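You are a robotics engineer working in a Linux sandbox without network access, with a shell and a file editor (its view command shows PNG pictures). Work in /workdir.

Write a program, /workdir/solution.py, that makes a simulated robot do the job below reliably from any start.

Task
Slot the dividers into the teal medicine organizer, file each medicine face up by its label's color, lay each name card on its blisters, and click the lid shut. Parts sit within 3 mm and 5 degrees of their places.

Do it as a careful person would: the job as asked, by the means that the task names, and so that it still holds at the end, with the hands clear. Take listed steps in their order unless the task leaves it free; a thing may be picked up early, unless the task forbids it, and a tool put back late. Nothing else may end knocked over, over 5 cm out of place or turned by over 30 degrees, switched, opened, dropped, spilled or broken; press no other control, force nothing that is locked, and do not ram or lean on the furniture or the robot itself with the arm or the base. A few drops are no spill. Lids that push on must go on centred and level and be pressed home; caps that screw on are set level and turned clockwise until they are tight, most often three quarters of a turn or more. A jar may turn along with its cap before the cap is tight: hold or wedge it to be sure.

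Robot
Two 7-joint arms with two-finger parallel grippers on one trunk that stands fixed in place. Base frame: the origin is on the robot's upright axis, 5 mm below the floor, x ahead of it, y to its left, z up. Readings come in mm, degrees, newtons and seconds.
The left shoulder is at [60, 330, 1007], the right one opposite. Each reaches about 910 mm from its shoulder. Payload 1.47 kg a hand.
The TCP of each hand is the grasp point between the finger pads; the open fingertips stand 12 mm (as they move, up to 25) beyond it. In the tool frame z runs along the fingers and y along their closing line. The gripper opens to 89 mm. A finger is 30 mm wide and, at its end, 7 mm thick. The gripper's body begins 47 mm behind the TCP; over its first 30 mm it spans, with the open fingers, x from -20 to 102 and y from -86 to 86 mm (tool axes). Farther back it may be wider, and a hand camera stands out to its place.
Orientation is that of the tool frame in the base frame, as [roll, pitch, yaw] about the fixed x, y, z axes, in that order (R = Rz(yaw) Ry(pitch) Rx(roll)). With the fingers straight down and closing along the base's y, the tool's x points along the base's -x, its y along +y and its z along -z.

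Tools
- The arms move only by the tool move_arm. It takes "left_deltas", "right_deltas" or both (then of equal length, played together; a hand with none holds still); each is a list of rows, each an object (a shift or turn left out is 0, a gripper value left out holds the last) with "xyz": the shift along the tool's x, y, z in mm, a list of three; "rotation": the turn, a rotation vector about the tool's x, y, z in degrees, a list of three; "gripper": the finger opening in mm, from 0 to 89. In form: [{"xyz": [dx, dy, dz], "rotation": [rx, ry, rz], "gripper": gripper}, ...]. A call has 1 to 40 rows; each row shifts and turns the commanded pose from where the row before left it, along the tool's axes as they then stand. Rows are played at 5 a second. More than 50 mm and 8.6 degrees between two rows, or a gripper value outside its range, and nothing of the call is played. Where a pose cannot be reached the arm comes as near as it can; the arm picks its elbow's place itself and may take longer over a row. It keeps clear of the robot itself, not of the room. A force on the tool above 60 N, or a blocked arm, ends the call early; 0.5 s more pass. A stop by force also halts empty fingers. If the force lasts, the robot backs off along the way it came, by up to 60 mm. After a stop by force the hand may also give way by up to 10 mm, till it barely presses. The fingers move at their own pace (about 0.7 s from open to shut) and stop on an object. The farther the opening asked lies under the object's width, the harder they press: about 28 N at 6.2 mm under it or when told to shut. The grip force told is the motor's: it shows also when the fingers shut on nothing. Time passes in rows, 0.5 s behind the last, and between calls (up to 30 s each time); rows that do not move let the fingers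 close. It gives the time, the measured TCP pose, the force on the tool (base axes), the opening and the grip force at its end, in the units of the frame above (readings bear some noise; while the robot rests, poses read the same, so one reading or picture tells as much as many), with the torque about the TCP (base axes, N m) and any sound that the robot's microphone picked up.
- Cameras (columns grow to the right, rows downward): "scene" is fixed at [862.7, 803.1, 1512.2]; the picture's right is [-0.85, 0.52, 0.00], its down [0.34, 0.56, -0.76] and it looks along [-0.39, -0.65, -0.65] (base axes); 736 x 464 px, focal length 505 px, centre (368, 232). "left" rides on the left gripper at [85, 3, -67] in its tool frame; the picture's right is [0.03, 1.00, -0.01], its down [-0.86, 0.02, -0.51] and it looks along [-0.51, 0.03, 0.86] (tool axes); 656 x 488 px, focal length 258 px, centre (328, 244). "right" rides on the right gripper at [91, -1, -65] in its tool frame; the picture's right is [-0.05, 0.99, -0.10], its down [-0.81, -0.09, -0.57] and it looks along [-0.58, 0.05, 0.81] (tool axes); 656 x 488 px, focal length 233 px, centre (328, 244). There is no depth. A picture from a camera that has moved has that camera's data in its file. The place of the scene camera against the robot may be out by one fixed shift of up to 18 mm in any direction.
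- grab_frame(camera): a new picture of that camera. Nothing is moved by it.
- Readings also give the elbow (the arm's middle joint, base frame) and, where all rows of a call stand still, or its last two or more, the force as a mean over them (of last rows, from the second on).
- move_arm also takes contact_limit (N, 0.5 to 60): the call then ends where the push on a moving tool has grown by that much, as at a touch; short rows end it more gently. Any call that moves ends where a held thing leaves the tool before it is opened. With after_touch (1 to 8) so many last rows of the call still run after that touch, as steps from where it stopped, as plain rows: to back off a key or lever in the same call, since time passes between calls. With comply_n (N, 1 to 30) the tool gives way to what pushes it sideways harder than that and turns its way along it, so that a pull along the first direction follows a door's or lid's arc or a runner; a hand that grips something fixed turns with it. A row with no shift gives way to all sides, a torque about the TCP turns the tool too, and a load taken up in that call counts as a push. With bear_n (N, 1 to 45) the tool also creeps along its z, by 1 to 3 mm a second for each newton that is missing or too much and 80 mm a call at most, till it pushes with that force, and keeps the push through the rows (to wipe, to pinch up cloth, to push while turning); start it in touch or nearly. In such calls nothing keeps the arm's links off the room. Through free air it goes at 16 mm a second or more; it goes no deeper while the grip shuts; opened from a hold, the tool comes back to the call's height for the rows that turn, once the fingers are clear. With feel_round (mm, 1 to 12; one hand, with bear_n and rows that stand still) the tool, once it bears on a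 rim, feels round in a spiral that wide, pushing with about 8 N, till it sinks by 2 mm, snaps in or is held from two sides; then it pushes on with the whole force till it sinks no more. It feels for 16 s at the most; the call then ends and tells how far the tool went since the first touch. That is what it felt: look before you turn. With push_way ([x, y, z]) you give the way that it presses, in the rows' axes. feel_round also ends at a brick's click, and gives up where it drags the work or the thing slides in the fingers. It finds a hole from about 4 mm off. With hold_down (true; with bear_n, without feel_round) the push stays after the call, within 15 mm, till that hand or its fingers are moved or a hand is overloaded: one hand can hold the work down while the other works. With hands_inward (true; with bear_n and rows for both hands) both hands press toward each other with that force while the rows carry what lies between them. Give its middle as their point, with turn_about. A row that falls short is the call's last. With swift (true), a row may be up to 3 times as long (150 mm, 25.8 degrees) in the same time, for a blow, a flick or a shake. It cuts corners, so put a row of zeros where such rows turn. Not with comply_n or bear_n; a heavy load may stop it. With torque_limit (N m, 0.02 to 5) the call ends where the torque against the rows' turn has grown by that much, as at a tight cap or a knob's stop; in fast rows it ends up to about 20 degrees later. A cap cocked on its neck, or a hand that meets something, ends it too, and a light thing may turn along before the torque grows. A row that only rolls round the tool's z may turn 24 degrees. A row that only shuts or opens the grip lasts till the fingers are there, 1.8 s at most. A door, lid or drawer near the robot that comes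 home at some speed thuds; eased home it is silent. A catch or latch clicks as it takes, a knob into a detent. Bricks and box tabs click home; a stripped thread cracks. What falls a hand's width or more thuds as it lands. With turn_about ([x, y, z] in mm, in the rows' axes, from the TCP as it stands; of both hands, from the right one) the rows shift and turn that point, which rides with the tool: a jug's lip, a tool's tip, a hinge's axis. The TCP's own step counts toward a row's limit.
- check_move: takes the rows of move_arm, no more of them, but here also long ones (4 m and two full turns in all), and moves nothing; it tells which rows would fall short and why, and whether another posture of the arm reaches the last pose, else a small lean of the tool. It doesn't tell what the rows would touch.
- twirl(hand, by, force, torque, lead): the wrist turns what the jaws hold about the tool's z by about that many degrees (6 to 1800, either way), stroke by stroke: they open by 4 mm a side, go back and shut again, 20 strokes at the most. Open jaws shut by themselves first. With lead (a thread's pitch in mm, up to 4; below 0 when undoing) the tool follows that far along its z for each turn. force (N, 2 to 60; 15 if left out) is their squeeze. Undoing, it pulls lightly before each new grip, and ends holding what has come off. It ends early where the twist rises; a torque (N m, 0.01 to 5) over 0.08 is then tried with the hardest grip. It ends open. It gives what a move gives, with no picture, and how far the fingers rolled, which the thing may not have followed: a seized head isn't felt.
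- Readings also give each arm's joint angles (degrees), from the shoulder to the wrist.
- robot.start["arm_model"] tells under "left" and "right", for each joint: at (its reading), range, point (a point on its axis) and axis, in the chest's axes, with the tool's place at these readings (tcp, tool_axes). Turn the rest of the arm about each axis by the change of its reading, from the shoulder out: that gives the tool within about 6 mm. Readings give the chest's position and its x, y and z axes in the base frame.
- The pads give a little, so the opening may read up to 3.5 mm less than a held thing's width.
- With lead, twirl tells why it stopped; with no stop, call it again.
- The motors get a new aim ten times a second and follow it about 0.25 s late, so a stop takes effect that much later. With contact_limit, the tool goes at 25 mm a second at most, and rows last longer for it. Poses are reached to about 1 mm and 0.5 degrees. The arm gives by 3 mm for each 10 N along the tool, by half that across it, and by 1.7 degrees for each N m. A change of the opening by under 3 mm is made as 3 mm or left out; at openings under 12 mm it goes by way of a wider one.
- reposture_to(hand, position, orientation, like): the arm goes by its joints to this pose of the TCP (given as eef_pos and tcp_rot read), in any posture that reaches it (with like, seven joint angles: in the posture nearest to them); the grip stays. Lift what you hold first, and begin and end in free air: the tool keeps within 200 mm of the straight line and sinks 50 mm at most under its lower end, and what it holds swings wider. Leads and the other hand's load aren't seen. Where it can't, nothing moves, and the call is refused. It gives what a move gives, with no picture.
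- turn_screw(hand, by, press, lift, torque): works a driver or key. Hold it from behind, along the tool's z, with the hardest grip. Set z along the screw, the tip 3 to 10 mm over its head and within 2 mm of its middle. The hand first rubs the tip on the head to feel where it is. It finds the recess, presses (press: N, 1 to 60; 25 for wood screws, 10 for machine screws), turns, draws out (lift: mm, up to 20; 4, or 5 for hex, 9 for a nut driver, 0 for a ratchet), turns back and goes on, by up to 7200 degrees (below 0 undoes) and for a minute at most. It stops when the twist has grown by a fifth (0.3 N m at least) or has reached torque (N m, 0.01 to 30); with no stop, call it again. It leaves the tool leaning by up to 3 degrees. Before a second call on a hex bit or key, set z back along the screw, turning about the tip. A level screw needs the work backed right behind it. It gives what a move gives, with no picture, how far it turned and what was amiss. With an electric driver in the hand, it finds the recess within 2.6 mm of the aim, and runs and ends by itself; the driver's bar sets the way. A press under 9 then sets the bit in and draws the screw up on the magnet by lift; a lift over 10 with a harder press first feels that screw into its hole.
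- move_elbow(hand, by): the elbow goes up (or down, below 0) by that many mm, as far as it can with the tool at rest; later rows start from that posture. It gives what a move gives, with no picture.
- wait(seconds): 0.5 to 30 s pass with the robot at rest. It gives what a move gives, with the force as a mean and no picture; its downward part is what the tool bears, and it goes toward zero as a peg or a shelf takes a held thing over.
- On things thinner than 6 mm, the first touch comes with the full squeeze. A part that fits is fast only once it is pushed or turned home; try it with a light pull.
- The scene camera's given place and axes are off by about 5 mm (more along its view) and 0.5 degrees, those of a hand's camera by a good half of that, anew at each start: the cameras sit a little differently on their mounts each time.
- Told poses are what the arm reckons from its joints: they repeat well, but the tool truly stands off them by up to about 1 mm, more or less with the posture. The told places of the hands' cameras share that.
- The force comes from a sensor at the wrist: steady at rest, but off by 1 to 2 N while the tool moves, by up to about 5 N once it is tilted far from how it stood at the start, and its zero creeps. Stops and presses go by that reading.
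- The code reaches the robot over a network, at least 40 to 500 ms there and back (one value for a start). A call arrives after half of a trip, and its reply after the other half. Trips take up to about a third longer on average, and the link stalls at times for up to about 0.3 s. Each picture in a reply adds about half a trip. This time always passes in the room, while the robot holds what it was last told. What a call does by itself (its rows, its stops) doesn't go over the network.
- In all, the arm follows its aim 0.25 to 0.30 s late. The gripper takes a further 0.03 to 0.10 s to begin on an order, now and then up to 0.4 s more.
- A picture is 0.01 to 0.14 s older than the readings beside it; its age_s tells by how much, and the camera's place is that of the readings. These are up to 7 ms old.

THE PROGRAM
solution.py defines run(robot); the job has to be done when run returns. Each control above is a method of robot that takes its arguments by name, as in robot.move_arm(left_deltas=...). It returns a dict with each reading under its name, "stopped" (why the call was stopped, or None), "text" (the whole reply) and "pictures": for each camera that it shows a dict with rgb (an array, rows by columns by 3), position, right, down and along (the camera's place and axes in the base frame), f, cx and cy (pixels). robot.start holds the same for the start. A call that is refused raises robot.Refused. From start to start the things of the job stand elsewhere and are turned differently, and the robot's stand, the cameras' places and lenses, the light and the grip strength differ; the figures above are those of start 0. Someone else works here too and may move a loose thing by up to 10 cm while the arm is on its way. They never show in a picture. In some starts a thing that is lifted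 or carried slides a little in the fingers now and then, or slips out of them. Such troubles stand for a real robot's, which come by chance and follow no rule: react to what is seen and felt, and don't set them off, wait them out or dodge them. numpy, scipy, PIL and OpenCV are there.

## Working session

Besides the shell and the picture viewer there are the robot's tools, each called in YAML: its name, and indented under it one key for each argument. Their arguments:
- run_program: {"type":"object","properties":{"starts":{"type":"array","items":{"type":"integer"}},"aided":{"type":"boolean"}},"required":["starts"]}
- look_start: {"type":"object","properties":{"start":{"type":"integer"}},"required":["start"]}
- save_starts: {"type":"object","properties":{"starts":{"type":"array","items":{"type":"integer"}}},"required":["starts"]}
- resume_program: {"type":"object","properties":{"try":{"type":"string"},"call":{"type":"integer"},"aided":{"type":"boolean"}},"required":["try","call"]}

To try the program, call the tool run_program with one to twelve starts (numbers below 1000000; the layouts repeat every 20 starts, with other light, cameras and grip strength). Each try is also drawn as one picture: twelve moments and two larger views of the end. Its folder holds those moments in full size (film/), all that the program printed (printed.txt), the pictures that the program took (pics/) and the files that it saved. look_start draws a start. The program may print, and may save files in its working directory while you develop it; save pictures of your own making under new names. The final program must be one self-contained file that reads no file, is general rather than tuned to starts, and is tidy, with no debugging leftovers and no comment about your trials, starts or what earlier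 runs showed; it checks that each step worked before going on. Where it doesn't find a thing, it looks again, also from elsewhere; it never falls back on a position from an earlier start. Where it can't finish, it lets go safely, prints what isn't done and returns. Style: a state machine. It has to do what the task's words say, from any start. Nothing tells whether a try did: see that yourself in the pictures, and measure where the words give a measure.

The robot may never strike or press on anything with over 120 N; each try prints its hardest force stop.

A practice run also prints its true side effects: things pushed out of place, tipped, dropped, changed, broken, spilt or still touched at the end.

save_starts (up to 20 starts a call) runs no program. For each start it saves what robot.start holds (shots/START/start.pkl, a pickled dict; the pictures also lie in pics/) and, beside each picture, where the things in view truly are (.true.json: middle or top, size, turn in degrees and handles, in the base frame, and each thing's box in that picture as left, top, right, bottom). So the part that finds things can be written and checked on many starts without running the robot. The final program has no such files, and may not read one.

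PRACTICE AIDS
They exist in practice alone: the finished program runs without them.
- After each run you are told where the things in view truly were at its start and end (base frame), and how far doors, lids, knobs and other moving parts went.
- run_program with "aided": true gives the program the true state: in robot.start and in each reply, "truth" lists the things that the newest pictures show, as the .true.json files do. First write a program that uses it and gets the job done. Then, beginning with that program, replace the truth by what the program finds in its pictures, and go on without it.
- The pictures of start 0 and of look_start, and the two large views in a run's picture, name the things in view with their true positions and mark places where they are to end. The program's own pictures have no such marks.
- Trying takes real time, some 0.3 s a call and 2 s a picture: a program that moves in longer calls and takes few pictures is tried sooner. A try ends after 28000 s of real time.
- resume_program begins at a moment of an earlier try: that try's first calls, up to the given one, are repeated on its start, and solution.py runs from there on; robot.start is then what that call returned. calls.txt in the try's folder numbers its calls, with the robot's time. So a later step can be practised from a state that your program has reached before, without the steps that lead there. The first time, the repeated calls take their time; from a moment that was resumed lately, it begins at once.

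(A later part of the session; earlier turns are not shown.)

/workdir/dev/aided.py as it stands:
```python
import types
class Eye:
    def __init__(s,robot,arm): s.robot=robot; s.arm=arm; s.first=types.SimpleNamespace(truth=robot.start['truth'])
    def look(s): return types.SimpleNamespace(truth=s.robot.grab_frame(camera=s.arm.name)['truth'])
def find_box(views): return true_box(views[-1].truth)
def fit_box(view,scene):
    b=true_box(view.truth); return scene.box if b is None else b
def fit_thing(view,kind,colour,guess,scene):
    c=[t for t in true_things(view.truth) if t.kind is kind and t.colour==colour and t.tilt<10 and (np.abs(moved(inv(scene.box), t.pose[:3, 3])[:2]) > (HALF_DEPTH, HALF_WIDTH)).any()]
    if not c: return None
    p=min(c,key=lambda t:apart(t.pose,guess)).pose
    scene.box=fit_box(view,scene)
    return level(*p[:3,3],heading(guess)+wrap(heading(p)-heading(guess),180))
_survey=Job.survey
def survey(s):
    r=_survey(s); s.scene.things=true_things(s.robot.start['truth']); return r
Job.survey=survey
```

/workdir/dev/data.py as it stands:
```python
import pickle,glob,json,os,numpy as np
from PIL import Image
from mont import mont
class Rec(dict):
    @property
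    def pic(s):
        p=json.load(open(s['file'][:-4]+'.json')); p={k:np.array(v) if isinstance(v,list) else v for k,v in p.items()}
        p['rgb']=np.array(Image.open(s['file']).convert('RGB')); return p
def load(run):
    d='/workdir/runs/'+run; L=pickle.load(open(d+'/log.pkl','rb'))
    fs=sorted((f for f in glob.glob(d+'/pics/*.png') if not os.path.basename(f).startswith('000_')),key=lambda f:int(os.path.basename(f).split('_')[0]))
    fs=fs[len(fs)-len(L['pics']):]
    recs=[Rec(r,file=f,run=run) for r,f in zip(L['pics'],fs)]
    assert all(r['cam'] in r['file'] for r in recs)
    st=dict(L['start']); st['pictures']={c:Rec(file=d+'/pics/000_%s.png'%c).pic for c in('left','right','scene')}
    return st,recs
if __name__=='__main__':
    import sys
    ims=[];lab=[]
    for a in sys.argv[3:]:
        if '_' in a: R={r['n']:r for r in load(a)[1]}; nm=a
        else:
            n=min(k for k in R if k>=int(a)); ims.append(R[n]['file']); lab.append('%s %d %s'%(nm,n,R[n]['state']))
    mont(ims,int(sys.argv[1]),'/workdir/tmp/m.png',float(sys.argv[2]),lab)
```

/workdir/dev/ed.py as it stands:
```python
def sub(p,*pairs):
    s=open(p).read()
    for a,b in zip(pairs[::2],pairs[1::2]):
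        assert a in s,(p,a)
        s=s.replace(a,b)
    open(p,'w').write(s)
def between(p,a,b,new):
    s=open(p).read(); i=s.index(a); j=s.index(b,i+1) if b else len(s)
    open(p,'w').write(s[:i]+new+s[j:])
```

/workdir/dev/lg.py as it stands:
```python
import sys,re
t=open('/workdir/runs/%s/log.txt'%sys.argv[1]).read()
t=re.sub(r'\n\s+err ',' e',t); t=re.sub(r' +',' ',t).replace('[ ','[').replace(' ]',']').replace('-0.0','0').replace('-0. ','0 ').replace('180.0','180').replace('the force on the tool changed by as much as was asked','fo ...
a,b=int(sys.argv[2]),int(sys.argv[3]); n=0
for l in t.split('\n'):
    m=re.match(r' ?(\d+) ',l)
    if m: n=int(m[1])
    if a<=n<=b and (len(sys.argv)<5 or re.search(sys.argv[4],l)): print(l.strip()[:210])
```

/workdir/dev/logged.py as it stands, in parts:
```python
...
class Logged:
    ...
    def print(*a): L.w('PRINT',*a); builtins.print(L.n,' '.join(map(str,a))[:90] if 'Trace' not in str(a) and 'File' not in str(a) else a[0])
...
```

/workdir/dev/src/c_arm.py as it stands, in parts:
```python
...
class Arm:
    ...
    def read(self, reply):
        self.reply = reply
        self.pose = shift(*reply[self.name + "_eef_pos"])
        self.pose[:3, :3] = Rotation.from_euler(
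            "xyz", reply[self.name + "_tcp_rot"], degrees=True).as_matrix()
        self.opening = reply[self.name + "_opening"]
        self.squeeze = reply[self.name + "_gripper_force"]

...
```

run_program:
  starts: [101,103,104,105,106,107,108,110,112,115,117,119]
  aided: true

```text
start 101: the program ran to its end; ended at 394 s after 199 calls; force stops 0; side effects: none; picture: runs/008_start101/film.png
truly, at the start (base frame, mm): teal medicine organizer middle [537.0, 139.0, 850.0], turned -90.0 degrees; white divider middle [496.0, -84.0, 852.0], turned 93.0 degrees; white divider middle [498.0, -116.0, 852.0], turned 93.0 degrees; white divider middle [499.0, -148.0, 852.0], turned 93.0 degrees; white divider middle [501.0, -180.0, 852.0], turned 93.0 degrees; cold and cough carton middle [600.0, 419.0, 841.0], turned 138.0 degrees; antacid tub middle [446.0, 296.0, 845.0], turned -154.0 degrees; lip gel pot middle [495.0, 454.0, 841.0], turned 22.0 degrees; blue blister bundle middle [546.0, 498.0, 839.0], turned -180.0 degrees; cramp relief card middle [615.0, -231.0, 844.0], turned -102.0 degrees; green blister bundle middle [436.0, 406.0, 839.0], turned -87.0 degrees; gas relief card middle [650.0, -62.0, 844.0], turned -102.0 degrees; pink blister bundle middle [590.0, 348.0, 839.0], turned -177.0 degrees; allergy relief card middle [633.0, -146.0, 844.0], turned -102.0 degrees; divider holder middle [498.0, -132.0, 836.0], turned -87.0 degrees; teal medicine organizer lid middle [658.0, 140.0, 940.0], turned to 122.0 degrees (shut 0.0, open 122.0)
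truly, at the end (base frame, mm): teal medicine organizer middle [538.0, 136.0, 850.0], turned -91.0 degrees; white divider middle [575.0, 98.0, 851.0], turned -91.0 degrees; white divider middle [577.0, 173.0, 851.0], turned 88.0 degrees; white divider middle [502.0, 99.0, 851.0], turned -91.0 degrees; white divider middle [503.0, 175.0, 851.0], turned -91.0 degrees; cold and cough carton middle [578.0, 211.0, 845.0], turned -1.0 degrees; antacid tub middle [576.0, 135.0, 849.0], turned -170.0 degrees; lip gel pot middle [576.0, 60.0, 845.0], turned 6.0 degrees; blue blister bundle middle [503.0, 212.0, 843.0], turned 89.0 degrees; cramp relief card middle [503.0, 214.0, 855.0], turned 89.0 degrees; green blister bundle middle [502.0, 137.0, 843.0], turned 89.0 degrees; gas relief card middle [502.0, 136.0, 855.0], turned 89.0 degrees; pink blister bundle middle [501.0, 61.0, 843.0], turned 89.0 degrees; allergy relief card middle [500.0, 61.0, 855.0], turned 89.0 degrees; sponge middle [669.0, 576.0, 845.0]
truly, parts that move: teal medicine organizer lid turns from 0 (shut) to 122 (open) degrees: 122 at the start, 0 to 122 on the way, -0 at the end; scale tare button slides from 0 (shut) to 2 (open) mm: -0 at the start, -0 to -0 on the way, -0 at the end; left drawer slides from 0 (shut) to 340 (open) mm: 0 at the start, 0 to 0 on the way, 0 at the end; print key slides from 0 (shut) to 2 (open) mm: -0 at the start, -0 to -0 on the way, -0 at the end; thermometer key slides from 0 (shut) to 2 (open) mm: -0 at the start, -0 to -0 on the way, -0 at the end
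199 The organizer is filled and shut.

start 103: the program ran to its end; ended at 488 s after 299 calls; force stops 0; side effects: none; picture: runs/008_start103/film.png
truly, at the start (base frame, mm): teal medicine organizer middle [493.0, 166.0, 837.0], turned -80.0 degrees; white divider middle [440.0, -35.0, 839.0], turned 88.0 degrees; white divider middle [439.0, -67.0, 839.0], turned 88.0 degrees; white divider middle [437.0, -99.0, 839.0], turned 88.0 degrees; white divider middle [436.0, -130.0, 839.0], turned 88.0 degrees; cold and cough carton middle [569.0, 515.0, 828.0], turned -24.0 degrees; antacid tub middle [399.0, 364.0, 832.0], turned 107.0 degrees; lip gel pot middle [486.0, 353.0, 828.0], turned 97.0 degrees; blue blister bundle middle [354.0, 464.0, 827.0], turned 91.0 degrees; cramp relief card middle [605.0, -210.0, 831.0], turned -62.0 degrees; green blister bundle middle [413.0, 502.0, 827.0], turned 74.0 degrees; gas relief card middle [524.0, -59.0, 831.0], turned -62.0 degrees; pink blister bundle middle [443.0, 419.0, 827.0], turned 22.0 degrees; allergy relief card middle [564.0, -134.0, 831.0], turned -62.0 degrees; teal medicine organizer lid middle [612.0, 188.0, 928.0], turned to 122.0 degrees (shut 0.0, open 122.0); divider holder middle [438.0, -83.0, 824.0], turned -92.0 degrees
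truly, at the end (base frame, mm): teal medicine organizer middle [498.0, 161.0, 837.0], turned -79.0 degrees; white divider middle [531.0, 168.0, 821.0], turned 171.0 degrees; white divider middle [542.0, 131.0, 840.0], turned -79.0 degrees; white divider middle [474.0, 99.0, 833.0], turned 150.0 degrees; white divider middle [456.0, 191.0, 838.0], turned -79.0 degrees; cold and cough carton middle [520.0, 244.0, 832.0], turned 11.0 degrees; antacid tub middle [536.0, 170.0, 838.0], turned 118.0 degrees; lip gel pot middle [550.0, 95.0, 832.0], turned 109.0 degrees; blue blister bundle middle [446.0, 229.0, 831.0], turned 101.0 degrees; cramp relief card middle [447.0, 228.0, 842.0], turned -79.0 degrees; green blister bundle middle [461.0, 156.0, 831.0], turned 101.0 degrees; gas relief card middle [461.0, 155.0, 844.0], turned -77.0 degrees; pink blister bundle middle [489.0, 78.0, 838.0], turned 85.0 degrees; allergy relief card middle [466.0, 71.0, 847.0], turned -94.0 degrees; sponge middle [644.0, 591.0, 833.0]
truly, parts that move: teal medicine organizer lid turns from 0 (shut) to 122 (open) degrees: 122 at the start, -0 to 122 on the way, -0 at the end; scale tare button slides from 0 (shut) to 2 (open) mm: -0 at the start, -0 to -0 on the way, -0 at the end; print key slides from 0 (shut) to 2 (open) mm: -0 at the start, -0 to -0 on the way, -0 at the end; next name key slides from 0 (shut) to 2 (open) mm: -0 at the start, -0 to -0 on the way, -0 at the end; printer power key slides from 0 (shut) to 2 (open) mm: -0 at the start, -0 to -0 on the way, -0 at the end
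21 carry: stopped in row 25 (left hand): the held thing left the tool; the commanded pose is 
31 grasp: stopped in row 4 (left hand): the held thing left the tool; the commanded pose is n
96 place: the white divider did not go down to its seat
151 grasp: the fingers missed the blue blister bundle
198 place: the pink blister bundle did not go down to its seat
260 place: the pink name card did not go down to its seat
299 Not done: white divider, white divider, pink blister bundle, pink name card

start 104: the program ran to its end; ended at 378 s after 206 calls; force stops 1, the hardest at 60 N; side effects: none; picture: runs/008_start104/film.png
truly, at the start (base frame, mm): teal medicine organizer middle [419.0, 71.0, 847.0], turned -91.0 degrees; white divider middle [368.0, -128.0, 844.0], turned 93.0 degrees; white divider middle [352.0, -179.0, 849.0], turned 96.0 degrees; white divider middle [356.0, -211.0, 849.0], turned 96.0 degrees; white divider middle [359.0, -243.0, 849.0], turned 96.0 degrees; cold and cough carton middle [566.0, 210.0, 838.0], turned -94.0 degrees; antacid tub middle [505.0, 416.0, 842.0], turned 99.0 degrees; lip gel pot middle [382.0, 253.0, 838.0], turned -84.0 degrees; blue blister bundle middle [437.0, 320.0, 837.0], turned 35.0 degrees; cramp relief card middle [446.0, -271.0, 841.0], turned -101.0 degrees; green blister bundle middle [533.0, 302.0, 837.0], turned -11.0 degrees; gas relief card middle [478.0, -104.0, 841.0], turned -101.0 degrees; pink blister bundle middle [443.0, 237.0, 837.0], turned -144.0 degrees; allergy relief card middle [462.0, -188.0, 841.0], turned -101.0 degrees; teal medicine organizer lid middle [539.0, 68.0, 938.0], turned to 122.0 degrees (shut 0.0, open 122.0); divider holder middle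 [354.0, -195.0, 834.0], turned -84.0 degrees
truly, at the end (base frame, mm): teal medicine organizer middle [411.0, 72.0, 847.0], turned -89.0 degrees; white divider middle [376.0, 33.0, 848.0], turned -89.0 degrees; white divider middle [375.0, 108.0, 848.0], turned -89.0 degrees; white divider middle [450.0, 35.0, 848.0], turned -89.0 degrees; white divider middle [449.0, 110.0, 848.0], turned -89.0 degrees; cold and cough carton middle [448.0, 149.0, 842.0], turned 1.0 degrees; antacid tub middle [449.0, 73.0, 846.0], turned 100.0 degrees; lip gel pot middle [449.0, -5.0, 843.0], turned -158.0 degrees; blue blister bundle middle [373.0, 147.0, 841.0], turned 91.0 degrees; cramp relief card middle [374.0, 145.0, 852.0], turned -89.0 degrees; green blister bundle middle [374.0, 69.0, 841.0], turned -89.0 degrees; gas relief card middle [374.0, 72.0, 852.0], turned 91.0 degrees; pink blister bundle middle [375.0, -5.0, 841.0], turned -89.0 degrees; allergy relief card middle [377.0, -5.0, 852.0], turned -88.0 degrees; thermometer key middle [485.0, -354.0, 837.0], slid to -0.0 (shut 0.0, open 1.0); digital thermometer middle [508.0, -391.0, 832.0], turned -59.0 degrees
truly, parts that move: teal medicine organizer lid turns from 0 (shut) to 122 (open) degrees: 122 at the start, -0 to 122 on the way, -0 at the end; scale tare button slides from 0 (shut) to 2 (open) mm: -0 at the start, -0 to -0 on the way, -0 at the end; printer power key slides from 0 (shut) to 2 (open) mm: -0 at the start, -0 to -0 on the way, -0 at the end; next name key slides from 0 (shut) to 2 (open) mm: -0 at the start, -0 to -0 on the way, -0 at the end; left drawer slides from 0 (shut) to 340 (open) mm: 0 at the start, 0 to 0 on the way, 0 at the end; thermometer key slides from 0 (shut) to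 1 (open) mm: -0 at the start, -0 to -0 on the way, -0 at the end
206 The organizer is filled and shut.

start 105: the program ran to its end; ended at 392 s after 204 calls; force stops 0; side effects: none; picture: runs/008_start105/film.png
truly, at the start (base frame, mm): teal medicine organizer middle [507.0, 175.0, 842.0], turned -82.0 degrees; white divider middle [478.0, -54.0, 844.0], turned 94.0 degrees; white divider middle [480.0, -85.0, 844.0], turned 94.0 degrees; white divider middle [482.0, -117.0, 844.0], turned 94.0 degrees; white divider middle [484.0, -149.0, 844.0], turned 94.0 degrees; cold and cough carton middle [438.0, 459.0, 833.0], turned -49.0 degrees; antacid tub middle [533.0, 368.0, 837.0], turned 176.0 degrees; lip gel pot middle [372.0, 505.0, 833.0], turned -2.0 degrees; blue blister bundle middle [403.0, 330.0, 832.0], turned -157.0 degrees; cramp relief card middle [624.0, -125.0, 837.0], turned -95.0 degrees; green blister bundle middle [378.0, 404.0, 832.0], turned -145.0 degrees; gas relief card middle [638.0, 29.0, 837.0], turned -95.0 degrees; pink blister bundle middle [561.0, 585.0, 832.0], turned 152.0 degrees; allergy relief card middle [631.0, -48.0, 837.0], turned -95.0 degrees; teal medicine organizer lid middle [627.0, 192.0, 933.0], turned to 122.0 degrees (shut 0.0, open 122.0); tumbler middle [713.0, 269.0, 864.0], turned -66.0 degrees
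truly, at the end (base frame, mm): teal medicine organizer middle [506.0, 177.0, 842.0], turned -82.0 degrees; white divider middle [475.0, 135.0, 843.0], turned -82.0 degrees; white divider middle [465.0, 209.0, 843.0], turned -82.0 degrees; white divider middle [548.0, 145.0, 843.0], turned -82.0 degrees; white divider middle [538.0, 219.0, 843.0], turned -83.0 degrees; cold and cough carton middle [533.0, 257.0, 837.0], turned 8.0 degrees; antacid tub middle [543.0, 182.0, 841.0], turned -176.0 degrees; lip gel pot middle [554.0, 106.0, 837.0], turned -9.0 degrees; blue blister bundle middle [459.0, 246.0, 836.0], turned -83.0 degrees; cramp relief card middle [459.0, 248.0, 847.0], turned 98.0 degrees; green blister bundle middle [469.0, 172.0, 836.0], turned -82.0 degrees; gas relief card middle [469.0, 173.0, 847.0], turned 98.0 degrees; pink blister bundle middle [480.0, 98.0, 836.0], turned 98.0 degrees; allergy relief card middle [479.0, 98.0, 847.0], turned 98.0 degrees
truly, parts that move: teal medicine organizer lid turns from 0 (shut) to 122 (open) degrees: 122 at the start, -0 to 122 on the way, -0 at the end; scale tare button slides from 0 (shut) to 2 (open) mm: -0 at the start, -0 to -0 on the way, -0 at the end; thermometer key slides from 0 (shut) to 1 (open) mm: -0 at the start, -0 to -0 on the way, -0 at the end; left drawer slides from 0 (shut) to 340 (open) mm: 0 at the start, 0 to 0 on the way, 0 at the end; print key slides from 0 (shut) to 2 (open) mm: -0 at the start, -0 to -0 on the way, -0 at the end
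204 The organizer is filled and shut.

start 106: the program ran to its end; ended at 412 s after 202 calls; force stops 0; side effects: none; picture: runs/008_start106/film.png
truly, at the start (base frame, mm): teal medicine organizer middle [554.0, 30.0, 843.0], turned -100.0 degrees; white divider middle [487.0, -170.0, 845.0], turned 88.0 degrees; white divider middle [486.0, -202.0, 845.0], turned 88.0 degrees; white divider middle [485.0, -234.0, 845.0], turned 88.0 degrees; white divider middle [484.0, -266.0, 845.0], turned 88.0 degrees; cold and cough carton middle [572.0, 197.0, 834.0], turned 70.0 degrees; antacid tub middle [713.0, 251.0, 838.0], turned 80.0 degrees; lip gel pot middle [650.0, 194.0, 834.0], turned 10.0 degrees; blue blister bundle middle [529.0, 330.0, 833.0], turned -127.0 degrees; cramp relief card middle [574.0, -330.0, 838.0], turned -103.0 degrees; green blister bundle middle [633.0, 415.0, 833.0], turned -158.0 degrees; gas relief card middle [608.0, -181.0, 838.0], turned -103.0 degrees; pink blister bundle middle [648.0, 275.0, 833.0], turned -34.0 degrees; allergy relief card middle [591.0, -256.0, 838.0], turned -103.0 degrees; divider holder middle [486.0, -218.0, 830.0], turned -92.0 degrees; teal medicine organizer lid middle [673.0, 9.0, 933.0], turned to 122.0 degrees (shut 0.0, open 122.0)
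truly, at the end (base frame, mm): teal medicine organizer middle [554.0, 32.0, 843.0], turned -99.0 degrees; white divider middle [598.0, 63.0, 844.0], turned -99.0 degrees; white divider middle [586.0, -11.0, 844.0], turned -100.0 degrees; white divider middle [525.0, 75.0, 844.0], turned -99.0 degrees; white divider middle [513.0, 1.0, 844.0], turned -99.0 degrees; cold and cough carton middle [603.0, 102.0, 838.0], turned 171.0 degrees; antacid tub middle [592.0, 27.0, 842.0], turned -169.0 degrees; lip gel pot middle [579.0, -49.0, 838.0], turned -15.0 degrees; blue blister bundle middle [531.0, 115.0, 837.0], turned 81.0 degrees; cramp relief card middle [530.0, 110.0, 848.0], turned -100.0 degrees; green blister bundle middle [518.0, 39.0, 837.0], turned -99.0 degrees; gas relief card middle [518.0, 37.0, 848.0], turned 81.0 degrees; pink blister bundle middle [506.0, -36.0, 837.0], turned 81.0 degrees; allergy relief card middle [507.0, -36.0, 848.0], turned -100.0 degrees
truly, parts that move: teal medicine organizer lid turns from 0 (shut) to 122 (open) degrees: 122 at the start, -0 to 122 on the way, -0 at the end; scale tare button slides from 0 (shut) to 2 (open) mm: -0 at the start, -0 to -0 on the way, -0 at the end; left drawer slides from 0 (shut) to 340 (open) mm: 0 at the start, 0 to 0 on the way, 0 at the end; printer power key slides from 0 (shut) to 2 (open) mm: -0 at the start, -0 to -0 on the way, -0 at the end
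202 The organizer is filled and shut.

start 107: the program ran to its end; ended at 389 s after 201 calls; force stops 0; side effects: none; picture: runs/008_start107/film.png
truly, at the start (base frame, mm): teal medicine organizer middle [371.0, -79.0, 840.0], turned -99.0 degrees; white divider middle [308.0, -257.0, 837.0], turned 99.0 degrees; white divider middle [331.0, -307.0, 842.0], turned 98.0 degrees; white divider middle [335.0, -338.0, 842.0], turned 98.0 degrees; white divider middle [340.0, -370.0, 842.0], turned 98.0 degrees; cold and cough carton middle [470.0, 172.0, 831.0], turned 124.0 degrees; antacid tub middle [522.0, 263.0, 835.0], turned 34.0 degrees; lip gel pot middle [463.0, 70.0, 831.0], turned -166.0 degrees; blue blister bundle middle [395.0, 158.0, 830.0], turned 138.0 degrees; cramp relief card middle [438.0, -450.0, 835.0], turned -99.0 degrees; green blister bundle middle [394.0, 255.0, 830.0], turned -25.0 degrees; gas relief card middle [465.0, -281.0, 835.0], turned -99.0 degrees; pink blister bundle middle [360.0, 97.0, 830.0], turned -54.0 degrees; allergy relief card middle [451.0, -366.0, 835.0], turned -99.0 degrees; divider holder middle [333.0, -323.0, 827.0], turned -82.0 degrees; teal medicine organizer lid middle [491.0, -97.0, 931.0], turned to 122.0 degrees (shut 0.0, open 122.0)
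truly, at the end (base frame, mm): teal medicine organizer middle [374.0, -76.0, 840.0], turned -101.0 degrees; white divider middle [418.0, -46.0, 841.0], turned -101.0 degrees; white divider middle [404.0, -120.0, 841.0], turned -101.0 degrees; white divider middle [345.0, -32.0, 841.0], turned -101.0 degrees; white divider middle [331.0, -106.0, 841.0], turned -101.0 degrees; cold and cough carton middle [425.0, -7.0, 835.0], turned 169.0 degrees; antacid tub middle [412.0, -82.0, 839.0], turned 38.0 degrees; lip gel pot middle [398.0, -157.0, 836.0], turned -44.0 degrees; blue blister bundle middle [351.0, 6.0, 834.0], turned -101.0 degrees; cramp relief card middle [355.0, 7.0, 845.0], turned -102.0 degrees; green blister bundle middle [337.0, -67.0, 834.0], turned 79.0 degrees; gas relief card middle [337.0, -66.0, 845.0], turned 79.0 degrees; pink blister bundle middle [323.0, -142.0, 834.0], turned 79.0 degrees; allergy relief card middle [326.0, -143.0, 845.0], turned -101.0 degrees; digital thermometer middle [486.0, -514.0, 825.0], turned -99.0 degrees; thermometer key middle [494.0, -468.0, 831.0], slid to -0.0 (shut 0.0, open 2.0)
truly, parts that move: teal medicine organizer lid turns from 0 (shut) to 122 (open) degrees: 122 at the start, -0 to 122 on the way, -0 at the end; thermometer key slides from 0 (shut) to 2 (open) mm: -0 at the start, -0 to -0 on the way, -0 at the end; scale tare button slides from 0 (shut) to 2 (open) mm: -0 at the start, -0 to -0 on the way, -0 at the end; printer power key slides from 0 (shut) to 2 (open) mm: -0 at the start, -0 to -0 on the way, -0 at the end; left drawer slides from 0 (shut) to 340 (open) mm: 0 at the start, 0 to 0 on the way, 0 at the end; print key slides from 0 (shut) to 2 (open) mm: -0 at the start, -0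 to -0 on the way, -0 at the end; next name key slides from 0 (shut) to 2 (open) mm: -0 at the start, -0 to -0 on the way, -0 at the end
201 The organizer is filled and shut.

start 108: the program ran to its end; ended at 374 s after 198 calls; force stops 0; side effects: none; picture: runs/008_start108/film.png
truly, at the start (base frame, mm): teal medicine organizer middle [475.0, 32.0, 845.0], turned -87.0 degrees; white divider middle [402.0, -123.0, 847.0], turned 95.0 degrees; white divider middle [405.0, -155.0, 847.0], turned 95.0 degrees; white divider middle [408.0, -187.0, 847.0], turned 95.0 degrees; white divider middle [404.0, -237.0, 842.0], turned 94.0 degrees; cold and cough carton middle [444.0, 213.0, 836.0], turned -169.0 degrees; antacid tub middle [374.0, 282.0, 840.0], turned 11.0 degrees; lip gel pot middle [530.0, 372.0, 836.0], turned 127.0 degrees; blue blister bundle middle [470.0, 322.0, 834.0], turned -76.0 degrees; cramp relief card middle [555.0, -295.0, 839.0], turned -85.0 degrees; green blister bundle middle [547.0, 205.0, 834.0], turned 146.0 degrees; gas relief card middle [539.0, -124.0, 839.0], turned -85.0 degrees; pink blister bundle middle [397.0, 387.0, 834.0], turned 164.0 degrees; allergy relief card middle [547.0, -209.0, 839.0], turned -85.0 degrees; divider holder middle [406.0, -171.0, 831.0], turned -85.0 degrees; teal medicine organizer lid middle [595.0, 38.0, 935.0], turned to 122.0 degrees (shut 0.0, open 122.0)
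truly, at the end (base frame, mm): teal medicine organizer middle [483.0, 32.0, 845.0], turned -88.0 degrees; white divider middle [448.0, -8.0, 846.0], turned -88.0 degrees; white divider middle [445.0, 67.0, 846.0], turned -88.0 degrees; white divider middle [521.0, -4.0, 846.0], turned -88.0 degrees; white divider middle [518.0, 71.0, 846.0], turned -87.0 degrees; cold and cough carton middle [517.0, 111.0, 840.0], turned 2.0 degrees; antacid tub middle [519.0, 34.0, 844.0], turned 28.0 degrees; lip gel pot middle [522.0, -43.0, 840.0], turned 129.0 degrees; blue blister bundle middle [442.0, 108.0, 838.0], turned 93.0 degrees; cramp relief card middle [443.0, 108.0, 850.0], turned -88.0 degrees; green blister bundle middle [446.0, 31.0, 838.0], turned 93.0 degrees; gas relief card middle [446.0, 29.0, 850.0], turned 92.0 degrees; pink blister bundle middle [449.0, -45.0, 838.0], turned 92.0 degrees; allergy relief card middle [449.0, -45.0, 850.0], turned -88.0 degrees; softgel blister middle [629.0, -576.0, 827.0], turned -53.0 degrees
truly, parts that move: teal medicine organizer lid turns from 0 (shut) to 122 (open) degrees: 122 at the start, -0 to 122 on the way, -0 at the end; scale tare button slides from 0 (shut) to 2 (open) mm: -0 at the start, -0 to -0 on the way, -0 at the end; print key slides from 0 (shut) to 2 (open) mm: -0 at the start, -0 to -0 on the way, -0 at the end; left drawer slides from 0 (shut) to 340 (open) mm: 0 at the start, 0 to 0 on the way, 0 at the end; printer power key slides from 0 (shut) to 2 (open) mm: -0 at the start, -0 to -0 on the way, -0 at the end; next name key slides from 0 (shut) to 2 (open) mm: -0 at the start, -0 to -0 on the way, -0 at the end
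198 The organizer is filled and shut.

start 110: the program ran to its end; ended at 401 s after 201 calls; force stops 0; side effects: none; picture: runs/008_start110/film.png
truly, at the start (base frame, mm): teal medicine organizer middle [436.0, 85.0, 848.0], turned -88.0 degrees; white divider middle [428.0, -101.0, 850.0], turned 65.0 degrees; white divider middle [414.0, -130.0, 850.0], turned 65.0 degrees; white divider middle [400.0, -159.0, 850.0], turned 65.0 degrees; white divider middle [370.0, -207.0, 845.0], turned 61.0 degrees; cold and cough carton middle [557.0, 486.0, 839.0], turned 23.0 degrees; antacid tub middle [436.0, 496.0, 843.0], turned 159.0 degrees; lip gel pot middle [576.0, 247.0, 839.0], turned 157.0 degrees; blue blister bundle middle [440.0, 331.0, 837.0], turned 102.0 degrees; cramp relief card middle [514.0, -281.0, 842.0], turned -86.0 degrees; green blister bundle middle [510.0, 272.0, 837.0], turned -130.0 degrees; gas relief card middle [501.0, -109.0, 842.0], turned -86.0 degrees; pink blister bundle middle [475.0, 448.0, 837.0], turned -117.0 degrees; allergy relief card middle [508.0, -195.0, 842.0], turned -86.0 degrees; teal medicine organizer lid middle [557.0, 89.0, 938.0], turned to 122.0 degrees (shut 0.0, open 122.0); divider holder middle [407.0, -145.0, 834.0], turned -115.0 degrees
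truly, at the end (base frame, mm): teal medicine organizer middle [440.0, 87.0, 848.0], turned -87.0 degrees; white divider middle [406.0, 47.0, 849.0], turned 93.0 degrees; white divider middle [402.0, 123.0, 849.0], turned -87.0 degrees; white divider middle [480.0, 51.0, 849.0], turned -87.0 degrees; white divider middle [476.0, 126.0, 849.0], turned -88.0 degrees; cold and cough carton middle [477.0, 164.0, 843.0], turned -177.0 degrees; antacid tub middle [478.0, 88.0, 847.0], turned 102.0 degrees; lip gel pot middle [484.0, 12.0, 843.0], turned -111.0 degrees; blue blister bundle middle [400.0, 161.0, 841.0], turned 93.0 degrees; cramp relief card middle [400.0, 161.0, 853.0], turned -87.0 degrees; green blister bundle middle [404.0, 85.0, 841.0], turned -87.0 degrees; gas relief card middle [404.0, 85.0, 853.0], turned -87.0 degrees; pink blister bundle middle [408.0, 8.0, 841.0], turned -87.0 degrees; allergy relief card middle [408.0, 9.0, 853.0], turned -87.0 degrees; softgel blister middle [509.0, -517.0, 831.0], turned -89.0 degrees; green carton flap middle [587.0, -569.0, 835.0], turned to 62.0 degrees (shut 0.0, open 95.0)
truly, parts that move: teal medicine organizer lid turns from 0 (shut) to 122 (open) degrees: 122 at the start, -0 to 122 on the way, -0 at the end; printer power key slides from 0 (shut) to 2 (open) mm: -0 at the start, -0 to -0 on the way, -0 at the end; scale tare button slides from 0 (shut) to 2 (open) mm: -0 at the start, -0 to -0 on the way, -0 at the end; green carton flap turns from 0 (shut) to 95 (open) degrees: 62 at the start, 62 to 62 on the way, 62 at the end; thermometer key slides from 0 (shut) to 2 (open) mm: -0 at the start, -0 to -0 on the way, -0 at the end; left drawer slides from 0 (shut) to 340 (open) mm: 0 at the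 start, 0 to 0 on the way, 0 at the end
201 The organizer is filled and shut.

start 112: the program ran to its end; ended at 423 s after 201 calls; force stops 0; side effects: none; picture: runs/008_start112/film.png
truly, at the start (base frame, mm): teal medicine organizer middle [553.0, 94.0, 831.0], turned -82.0 degrees; white divider middle [506.0, -100.0, 833.0], turned 99.0 degrees; white divider middle [512.0, -131.0, 833.0], turned 99.0 degrees; white divider middle [517.0, -163.0, 833.0], turned 99.0 degrees; white divider middle [522.0, -195.0, 833.0], turned 99.0 degrees; cold and cough carton middle [656.0, 273.0, 822.0], turned -148.0 degrees; antacid tub middle [472.0, 398.0, 826.0], turned -178.0 degrees; lip gel pot middle [483.0, 333.0, 822.0], turned -13.0 degrees; blue blister bundle middle [643.0, 473.0, 821.0], turned 157.0 degrees; cramp relief card middle [661.0, -235.0, 825.0], turned -98.0 degrees; green blister bundle middle [579.0, 348.0, 821.0], turned -116.0 degrees; gas relief card middle [683.0, -80.0, 825.0], turned -98.0 degrees; pink blister bundle middle [552.0, 257.0, 821.0], turned -163.0 degrees; allergy relief card middle [672.0, -157.0, 825.0], turned -98.0 degrees; divider holder middle [514.0, -147.0, 818.0], turned -81.0 degrees; teal medicine organizer lid middle [673.0, 111.0, 922.0], turned to 122.0 degrees (shut 0.0, open 122.0)
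truly, at the end (base frame, mm): teal medicine organizer middle [551.0, 94.0, 831.0], turned -83.0 degrees; white divider middle [520.0, 52.0, 832.0], turned -83.0 degrees; white divider middle [510.0, 127.0, 832.0], turned -82.0 degrees; white divider middle [592.0, 61.0, 832.0], turned -83.0 degrees; white divider middle [583.0, 136.0, 832.0], turned -83.0 degrees; cold and cough carton middle [578.0, 174.0, 826.0], turned 7.0 degrees; antacid tub middle [587.0, 99.0, 830.0], turned -166.0 degrees; lip gel pot middle [598.0, 24.0, 827.0], turned -6.0 degrees; blue blister bundle middle [504.0, 166.0, 825.0], turned 97.0 degrees; cramp relief card middle [508.0, 164.0, 836.0], turned 97.0 degrees; green blister bundle middle [514.0, 90.0, 825.0], turned -83.0 degrees; gas relief card middle [514.0, 90.0, 836.0], turned 97.0 degrees; pink blister bundle middle [523.0, 14.0, 825.0], turned -83.0 degrees; allergy relief card middle [523.0, 14.0, 836.0], turned 97.0 degrees
truly, parts that move: teal medicine organizer lid turns from 0 (shut) to 122 (open) degrees: 122 at the start, -0 to 122 on the way, -0 at the end; scale tare button slides from 0 (shut) to 2 (open) mm: -0 at the start, -0 to -0 on the way, -0 at the end; thermometer key slides from 0 (shut) to 1 (open) mm: -0 at the start, -0 to -0 on the way, -0 at the end; print key slides from 0 (shut) to 2 (open) mm: -0 at the start, -0 to -0 on the way, -0 at the end; left drawer slides from 0 (shut) to 340 (open) mm: 0 at the start, 0 to 0 on the way, 0 at the end
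201 The organizer is filled and shut.

start 115: the program ran to its end; ended at 357 s after 201 calls; force stops 0; side effects: none; picture: runs/008_start115/film.png
truly, at the start (base frame, mm): teal medicine organizer middle [380.0, 94.0, 839.0], turned -78.0 degrees; white divider middle [361.0, -116.0, 841.0], turned 135.0 degrees; white divider middle [383.0, -138.0, 841.0], turned 135.0 degrees; white divider middle [406.0, -161.0, 841.0], turned 135.0 degrees; white divider middle [429.0, -183.0, 841.0], turned 135.0 degrees; cold and cough carton middle [391.0, 269.0, 830.0], turned -140.0 degrees; antacid tub middle [275.0, 350.0, 834.0], turned 85.0 degrees; lip gel pot middle [391.0, 346.0, 830.0], turned -107.0 degrees; blue blister bundle middle [303.0, 257.0, 829.0], turned 51.0 degrees; cramp relief card middle [509.0, -238.0, 834.0], turned -79.0 degrees; green blister bundle middle [499.0, 462.0, 829.0], turned 19.0 degrees; gas relief card middle [476.0, -66.0, 834.0], turned -79.0 degrees; pink blister bundle middle [325.0, 437.0, 829.0], turned 32.0 degrees; allergy relief card middle [492.0, -152.0, 834.0], turned -79.0 degrees; divider holder middle [395.0, -149.0, 826.0], turned -45.0 degrees; teal medicine organizer lid middle [498.0, 120.0, 930.0], turned to 122.0 degrees (shut 0.0, open 122.0)
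truly, at the end (base frame, mm): teal medicine organizer middle [377.0, 94.0, 839.0], turned -77.0 degrees; white divider middle [334.0, 122.0, 840.0], turned -78.0 degrees; white divider middle [350.0, 49.0, 840.0], turned -77.0 degrees; white divider middle [406.0, 139.0, 840.0], turned -78.0 degrees; white divider middle [422.0, 65.0, 840.0], turned -78.0 degrees; cold and cough carton middle [397.0, 177.0, 834.0], turned -167.0 degrees; antacid tub middle [413.0, 103.0, 838.0], turned -37.0 degrees; lip gel pot middle [431.0, 28.0, 834.0], turned -94.0 degrees; blue blister bundle middle [324.0, 160.0, 833.0], turned 102.0 degrees; cramp relief card middle [327.0, 159.0, 844.0], turned -77.0 degrees; green blister bundle middle [341.0, 85.0, 833.0], turned -77.0 degrees; gas relief card middle [343.0, 85.0, 844.0], turned -78.0 degrees; pink blister bundle middle [357.0, 13.0, 833.0], turned -77.0 degrees; allergy relief card middle [360.0, 11.0, 844.0], turned -77.0 degrees; sponge middle [478.0, 584.0, 835.0]; scale tare button middle [534.0, 326.0, 837.0], slid to -0.0 (shut 0.0, open 2.0)
truly, parts that move: teal medicine organizer lid turns from 0 (shut) to 122 (open) degrees: 122 at the start, -0 to 122 on the way, -0 at the end; scale tare button slides from 0 (shut) to 2 (open) mm: -0 at the start, -0 to -0 on the way, -0 at the end; thermometer key slides from 0 (shut) to 2 (open) mm: -0 at the start, -0 to -0 on the way, -0 at the end; left drawer slides from 0 (shut) to 340 (open) mm: 0 at the start, 0 to 0 on the way, 0 at the end; print key slides from 0 (shut) to 2 (open) mm: -0 at the start, -0 to -0 on the way, -0 at the end
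201 The organizer is filled and shut.

start 117: the program ran to its end; ended at 371 s after 202 calls; force stops 0; side effects: none; picture: runs/008_start117/film.png
truly, at the start (base frame, mm): teal medicine organizer middle [461.0, 117.0, 839.0], turned -108.0 degrees; white divider middle [411.0, -37.0, 841.0], turned -79.0 degrees; white divider middle [417.0, -68.0, 841.0], turned 100.0 degrees; white divider middle [423.0, -100.0, 841.0], turned 100.0 degrees; white divider middle [416.0, -152.0, 836.0], turned 97.0 degrees; cold and cough carton middle [393.0, 286.0, 830.0], turned 155.0 degrees; antacid tub middle [428.0, 359.0, 834.0], turned 57.0 degrees; lip gel pot middle [506.0, 309.0, 830.0], turned -178.0 degrees; blue blister bundle middle [399.0, 457.0, 829.0], turned -66.0 degrees; cramp relief card middle [501.0, -261.0, 834.0], turned -91.0 degrees; green blister bundle middle [532.0, 356.0, 829.0], turned -28.0 degrees; gas relief card middle [503.0, -93.0, 834.0], turned -91.0 degrees; pink blister bundle middle [556.0, 485.0, 829.0], turned -62.0 degrees; allergy relief card middle [502.0, -177.0, 834.0], turned -91.0 degrees; teal medicine organizer lid middle [575.0, 79.0, 930.0], turned to 122.0 degrees (shut 0.0, open 122.0); divider holder middle [420.0, -84.0, 826.0], turned -80.0 degrees
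truly, at the end (base frame, mm): teal medicine organizer middle [454.0, 120.0, 839.0], turned -107.0 degrees; white divider middle [502.0, 144.0, 840.0], turned -107.0 degrees; white divider middle [479.0, 73.0, 840.0], turned 73.0 degrees; white divider middle [431.0, 166.0, 840.0], turned -107.0 degrees; white divider middle [409.0, 95.0, 840.0], turned -107.0 degrees; cold and cough carton middle [513.0, 180.0, 834.0], turned 162.0 degrees; antacid tub middle [490.0, 107.0, 838.0], turned -50.0 degrees; lip gel pot middle [467.0, 36.0, 834.0], turned 179.0 degrees; blue blister bundle middle [440.0, 203.0, 833.0], turned -107.0 degrees; cramp relief card middle [442.0, 203.0, 844.0], turned -107.0 degrees; green blister bundle middle [418.0, 130.0, 833.0], turned -108.0 degrees; gas relief card middle [418.0, 131.0, 844.0], turned 73.0 degrees; pink blister bundle middle [397.0, 61.0, 833.0], turned -108.0 degrees; allergy relief card middle [397.0, 58.0, 844.0], turned -107.0 degrees; sponge middle [673.0, 515.0, 835.0]
truly, parts that move: teal medicine organizer lid turns from 0 (shut) to 122 (open) degrees: 122 at the start, -0 to 122 on the way, -0 at the end; scale tare button slides from 0 (shut) to 2 (open) mm: -0 at the start, -0 to -0 on the way, -0 at the end; green carton flap turns from 0 (shut) to 95 (open) degrees: 62 at the start, 62 to 62 on the way, 62 at the end; printer power key slides from 0 (shut) to 2 (open) mm: -0 at the start, -0 to -0 on the way, -0 at the end
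202 The organizer is filled and shut.

start 119: the program ran to its end; ended at 374 s after 205 calls; force stops 0; side effects: none; picture: runs/008_start119/film.png
truly, at the start (base frame, mm): teal medicine organizer middle [436.0, 56.0, 847.0], turned -90.0 degrees; white divider middle [431.0, -143.0, 849.0], turned 81.0 degrees; white divider middle [426.0, -175.0, 849.0], turned 81.0 degrees; white divider middle [421.0, -207.0, 849.0], turned 81.0 degrees; white divider middle [416.0, -238.0, 849.0], turned 81.0 degrees; cold and cough carton middle [378.0, 314.0, 838.0], turned -82.0 degrees; antacid tub middle [516.0, 337.0, 842.0], turned -6.0 degrees; lip gel pot middle [526.0, 269.0, 838.0], turned -85.0 degrees; blue blister bundle middle [416.0, 465.0, 836.0], turned 81.0 degrees; cramp relief card middle [610.0, -257.0, 839.0], turned -76.0 degrees; green blister bundle middle [603.0, 422.0, 836.0], turned -109.0 degrees; gas relief card middle [567.0, -87.0, 839.0], turned -76.0 degrees; pink blister bundle middle [389.0, 232.0, 836.0], turned -173.0 degrees; allergy relief card middle [588.0, -172.0, 839.0], turned -76.0 degrees; teal medicine organizer lid middle [556.0, 56.0, 937.0], turned to 122.0 degrees (shut 0.0, open 122.0); divider holder middle [424.0, -191.0, 833.0], turned -99.0 degrees
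truly, at the end (base frame, mm): teal medicine organizer middle [427.0, 54.0, 847.0], turned -90.0 degrees; white divider middle [466.0, 17.0, 848.0], turned 90.0 degrees; white divider middle [465.0, 92.0, 848.0], turned 90.0 degrees; white divider middle [392.0, 92.0, 848.0], turned 90.0 degrees; white divider middle [392.0, 16.0, 848.0], turned -89.0 degrees; cold and cough carton middle [465.0, 130.0, 842.0], turned 0.0 degrees; antacid tub middle [464.0, 54.0, 846.0], turned -7.0 degrees; lip gel pot middle [465.0, -22.0, 842.0], turned -70.0 degrees; blue blister bundle middle [390.0, 130.0, 840.0], turned 90.0 degrees; cramp relief card middle [391.0, 130.0, 851.0], turned -90.0 degrees; green blister bundle middle [390.0, 53.0, 840.0], turned 90.0 degrees; gas relief card middle [389.0, 56.0, 851.0], turned 91.0 degrees; pink blister bundle middle [390.0, -21.0, 840.0], turned -90.0 degrees; allergy relief card middle [391.0, -21.0, 851.0], turned 91.0 degrees; sponge middle [646.0, 558.0, 842.0]; divider holder middle [423.0, -191.0, 833.0], turned -99.0 degrees
truly, parts that move: teal medicine organizer lid turns from 0 (shut) to 122 (open) degrees: 122 at the start, -0 to 122 on the way, -0 at the end; scale tare button slides from 0 (shut) to 2 (open) mm: -0 at the start, -0 to -0 on the way, -0 at the end; left drawer slides from 0 (shut) to 340 (open) mm: 0 at the start, 0 to 0 on the way, 0 at the end; thermometer key slides from 0 (shut) to 1 (open) mm: -0 at the start, -0 to -0 on the way, -0 at the end; print key slides from 0 (shut) to 2 (open) mm: -0 at the start, -0 to -0 on the way, -0 at the end; next name key slides from 0 (shut) to 2 (open) mm: -0 at the start, -0 to -0 on the way, -0 at the end; printer power key slides from 0 (shut) to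 2 (open) mm: -0 at the start, -0 to -0 on the way, -0 at the end
205 The organizer is filled and shut.
```

```bash
cd /workdir
python3 dev/lg.py 008_start104 0 300 'STOP|PRINT' | cut -c1-200 | tail -8; python3 dev/lg.py 008_start119 196 206 | cut -c1-170; python3 - <<'E'
import sys,re,glob; sys.path.insert(0,'/workdir/dev')
import data,numpy as np
E=[];el=[]
for f in glob.glob('/workdir/runs/008*/log.txt'):
    L=open(f).read().split('\n')
    for a,b in zip(L,L[1:]):
        if 'err' in b and 'STOP' not in a and 'TEXT' not in a: E.append([float(x) for x in re.findall(r'-?[\d.]+',b)])
    el.append(min(int(x) for x in re.findall(r' el (\d+)','\n'.join(L))))
E=np.array(E); print('err med',np.median(abs(E),0),'p95',np.percentile(abs(E),95,0),'min elbow',el)
st,R=data.load('008_start103')
for r in R:
    if r['n']<105: print(r['n'],r['state'],np.round(r['tool'][:3,3]),[([int(x) for x in t['centre']],t['yaw'],t['tilt']) for t in r['truth'] if t['name']=='white divider' and t['centre'][2]!=839])
E
python3 dev/data.py 3 1 008_start103 22 26 32 36 45 100
```

```text
47 90.8 r n10 380.8 110.2 906.7 | -179.9 -0.2 178.9 | F 0.1 0.1 0.2 | g o 2.2 24.4 el 1270 j2 18 j3 16 tw 59 cont=7 STOP row 4 (right hand): force; the commanded pose now lies on the row's line, as fa
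200 365.3 r n15 347.1 70.1 903.1 | -179.9 -0.2 91.0 | F 0.2 -0.7 1.4 | g o 0.0 21.9 el 1289 j2 9 j3 29 tw 147 cont=3 STOP row 12 (right hand): force; the commanded pose now lies on the row's line, as 
201 366.5 r n6 346.5 70.0 896.5 | -179.9 -0.2 91.0 | F 0.1 -0.2 0.4 | g o 0.0 21.6 el 1288 j2 10 j3 29 tw 148 bear=15 STOP row 4 (right hand): the force on the tool passed its limit at 60 N (the readi
203 372.1 r n19 347.6 69.9 896.4 | -179.9 -0.1 90.5 | F -0.1 -0.2 0.8 | g o 0.0 22.1 el 1288 j2 10 j3 29 tw 148 cont=3 STOP row 18 (right hand): force; the commanded pose now lies on the row's line, a
PRINT The organizer is filled and shut.
196 356.9 r n6 362.1 53.8 976.1 | 179.9 -0.1 90.2 | F -0.1 -0.5 0.0 | g 0.0 o 0.0 22.7 el 1297 j2 3 j3 -22 tw 141 e[-0.2 0.1 -1.1] [-0.1 0.1 -0.1]
197 pic right
198 358.1 r n2 362.8 54.0 921.3 | 179.9 -0.1 90.2 | F -0.5 0.0 0.7 | g o 0.0 22.8 el 1292 j2 7 j3 -21 tw 140 e[0. -0.2 -1.3] [-0.1 0.1 -0.2]
199 361.1 r n15 363.2 54.4 902.9 | 179.8 -0.1 90.2 | F -0.5 -0.2 1.7 | g o 0.0 22.6 el 1290 j2 8 j3 -20 tw 139 cont=3 STOP row 12 (right hand): force; the commanded pose 
200 362.9 r n6 363.4 54.5 895.9 | 179.7 -0.2 90.2 | F -3.2 -5.0 15.1 | g o 0.0 22.4 el 1289 j2 9 j3 -20 tw 139 bear=15
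TEXT heard: click
201 364.3 r n4 362.7 53.7 917.9 | 179.8 -0.2 90.2 | F -0.5 -0.3 -0.3 | g o 0.0 22.8 el 1292 j2 7 j3 -20 tw 140 e[-0.8 -0.7 8.] [0.1 0 0.]
202 367.8 r n15 363.1 54.0 896.2 | -179.7 0.1 90.2 | F -0.4 -0.4 0.5 | g o 0.0 21.9 el 1289 j2 9 j3 -19 tw 139 cont=3 STOP row 15 (right hand): force; the commanded pose 
203 369.2 r n4 362.5 53.2 996.0 | -179.7 0.1 90.1 | F -0.3 -0.3 0.1 | g o 0.0 22.2 el 1297 j2 3 j3 -18 tw 141 e[-0.8 -0.6 0.2] [0. 0. 0.1]
204 pic right
-- retire
205 373.9 r n19 297.4 -541.0 1084.7 | -179.9 -0.1 -3.0 | F -0.3 0.0 0.1 | g o 0.0 23.2 el 1235 j2 -47 j3 -40 tw 173 e[-2.5 1.1 1.3] [0.1 0.1 0.2]
PRINT The organizer is filled and shut.

err med [0.4 0.4 0.8 0.1 0.1 0.1] p95 [1.2  1.2  2.39 0.3  0.3  0.3 ] min elbow [1229, 1156, 1149, 1219, 1121, 1096, 1237, 1236, 1190, 1102, 1193, 1092]
3 survey [512. 170. 966.] []
5 survey [ 482.  398. 1006.] []
7 survey [ 495.  501. 1006.] []
10 survey [504. 160. 965.] []
12 survey [ 562.  -56. 1006.] []
14 survey [ 609. -149. 1006.] []
17 approach [440. -36. 924.] []
22 recover [523. 210. 923.] [([523, 196, 855], -61.0, 90)]
26 recover [523. 210. 946.] [([526, 172, 821], -166.0, 90)]
28 approach [438. -67. 924.] [([526, 172, 821], -166.0, 90)]
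32 recover [438. -67. 924.] [([526, 172, 821], -166.0, 90)]
36 recover [438. -67. 946.] [([526, 172, 821], -166.0, 90)]
39 approach [426. -65. 925.] [([526, 172, 821], -166.0, 90)]
44 carry [538. 135. 924.] [([526, 172, 821], -166.0, 90), ([540, 134, 900], -80.0, 0)]
49 check [539. 135. 926.] [([529, 171, 821], 76.0, 90), ([540, 134, 840], -80.0, 0)]
51 approach [ 436. -131.  924.] [([529, 171, 821], 76.0, 90), ([540, 134, 840], -80.0, 0)]
56 carry [454. 197. 922.] [([529, 171, 821], 76.0, 90), ([540, 134, 840], -80.0, 0), ([456, 196, 900], -80.0, 0)]
59 place [454. 196. 896.] [([530, 171, 821], 70.0, 90), ([540, 134, 840], -80.0, 0), ([455, 196, 873], -80.0, 0)]
62 carry [454. 196. 923.] [([530, 171, 821], 76.0, 90), ([540, 135, 840], -80.0, 0), ([455, 195, 900], -80.0, 0)]
67 check [454. 196. 923.] [([530, 171, 821], 75.0, 90), ([541, 134, 840], -80.0, 0), ([455, 195, 838], -80.0, 0)]
69 approach [439. -99. 924.] [([530, 171, 821], 75.0, 90), ([541, 134, 840], -80.0, 0), ([455, 195, 838], -80.0, 0)]
74 carry [467. 121. 923.] [([530, 171, 821], 75.0, 90), ([541, 134, 840], -80.0, 0), ([470, 120, 901], -80.0, 0), ([455, 195, 838], -80.0, 0)]
77 place [467. 121. 895.] [([531, 171, 821], 76.0, 90), ([541, 134, 840], -80.0, 0), ([470, 121, 873], -80.0, 0), ([455, 195, 838], -80.0, 0)]
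80 carry [468. 121. 923.] [([531, 171, 821], 75.0, 90), ([541, 134, 840], -80.0, 0), ([470, 121, 902], -80.0, 0), ([455, 195, 838], -80.0, 0)]
83 place [467. 120. 893.] [([532, 170, 821], 75.0, 90), ([542, 133, 840], -80.0, 1), ([470, 121, 872], -80.0, 0), ([457, 193, 838], -80.0, 0)]
86 carry [467. 121. 924.] [([532, 170, 821], 75.0, 90), ([542, 133, 840], -80.0, 1), ([470, 121, 903], -80.0, 0), ([457, 193, 838], -80.0, 0)]
89 place [469. 120. 894.] [([533, 169, 821], 74.0, 90), ([544, 131, 840], -79.0, 1), ([471, 119, 872], -80.0, 1), ([458, 191, 838], -79.0, 0)]
92 carry [469. 119. 923.] [([533, 169, 821], 75.0, 90), ([544, 131, 840], -79.0, 1), ([472, 118, 901], -80.0, 1), ([458, 191, 838], -79.0, 0)]
95 place [470. 118. 894.] [([534, 169, 821], 76.0, 90), ([544, 132, 840], -79.0, 1), ([473, 118, 872], -79.0, 1), ([458, 191, 838], -79.0, 0)]
97 recover [470. 118. 924.] [([534, 169, 821], 76.0, 90), ([544, 132, 840], -79.0, 1), ([473, 117, 903], -79.0, 1), ([458, 191, 838], -79.0, 0)]
101 recover [471. 117. 946.] [([534, 169, 821], 75.0, 90), ([544, 132, 840], -79.0, 1), ([471, 117, 865], -80.0, 13), ([458, 191, 838], -79.0, 0)]
104 approach [398. 364. 916.] [([534, 169, 821], 75.0, 90), ([544, 132, 840], -79.0, 1), ([471, 117, 865], -80.0, 13), ([458, 191, 838], -79.0, 0)]
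```

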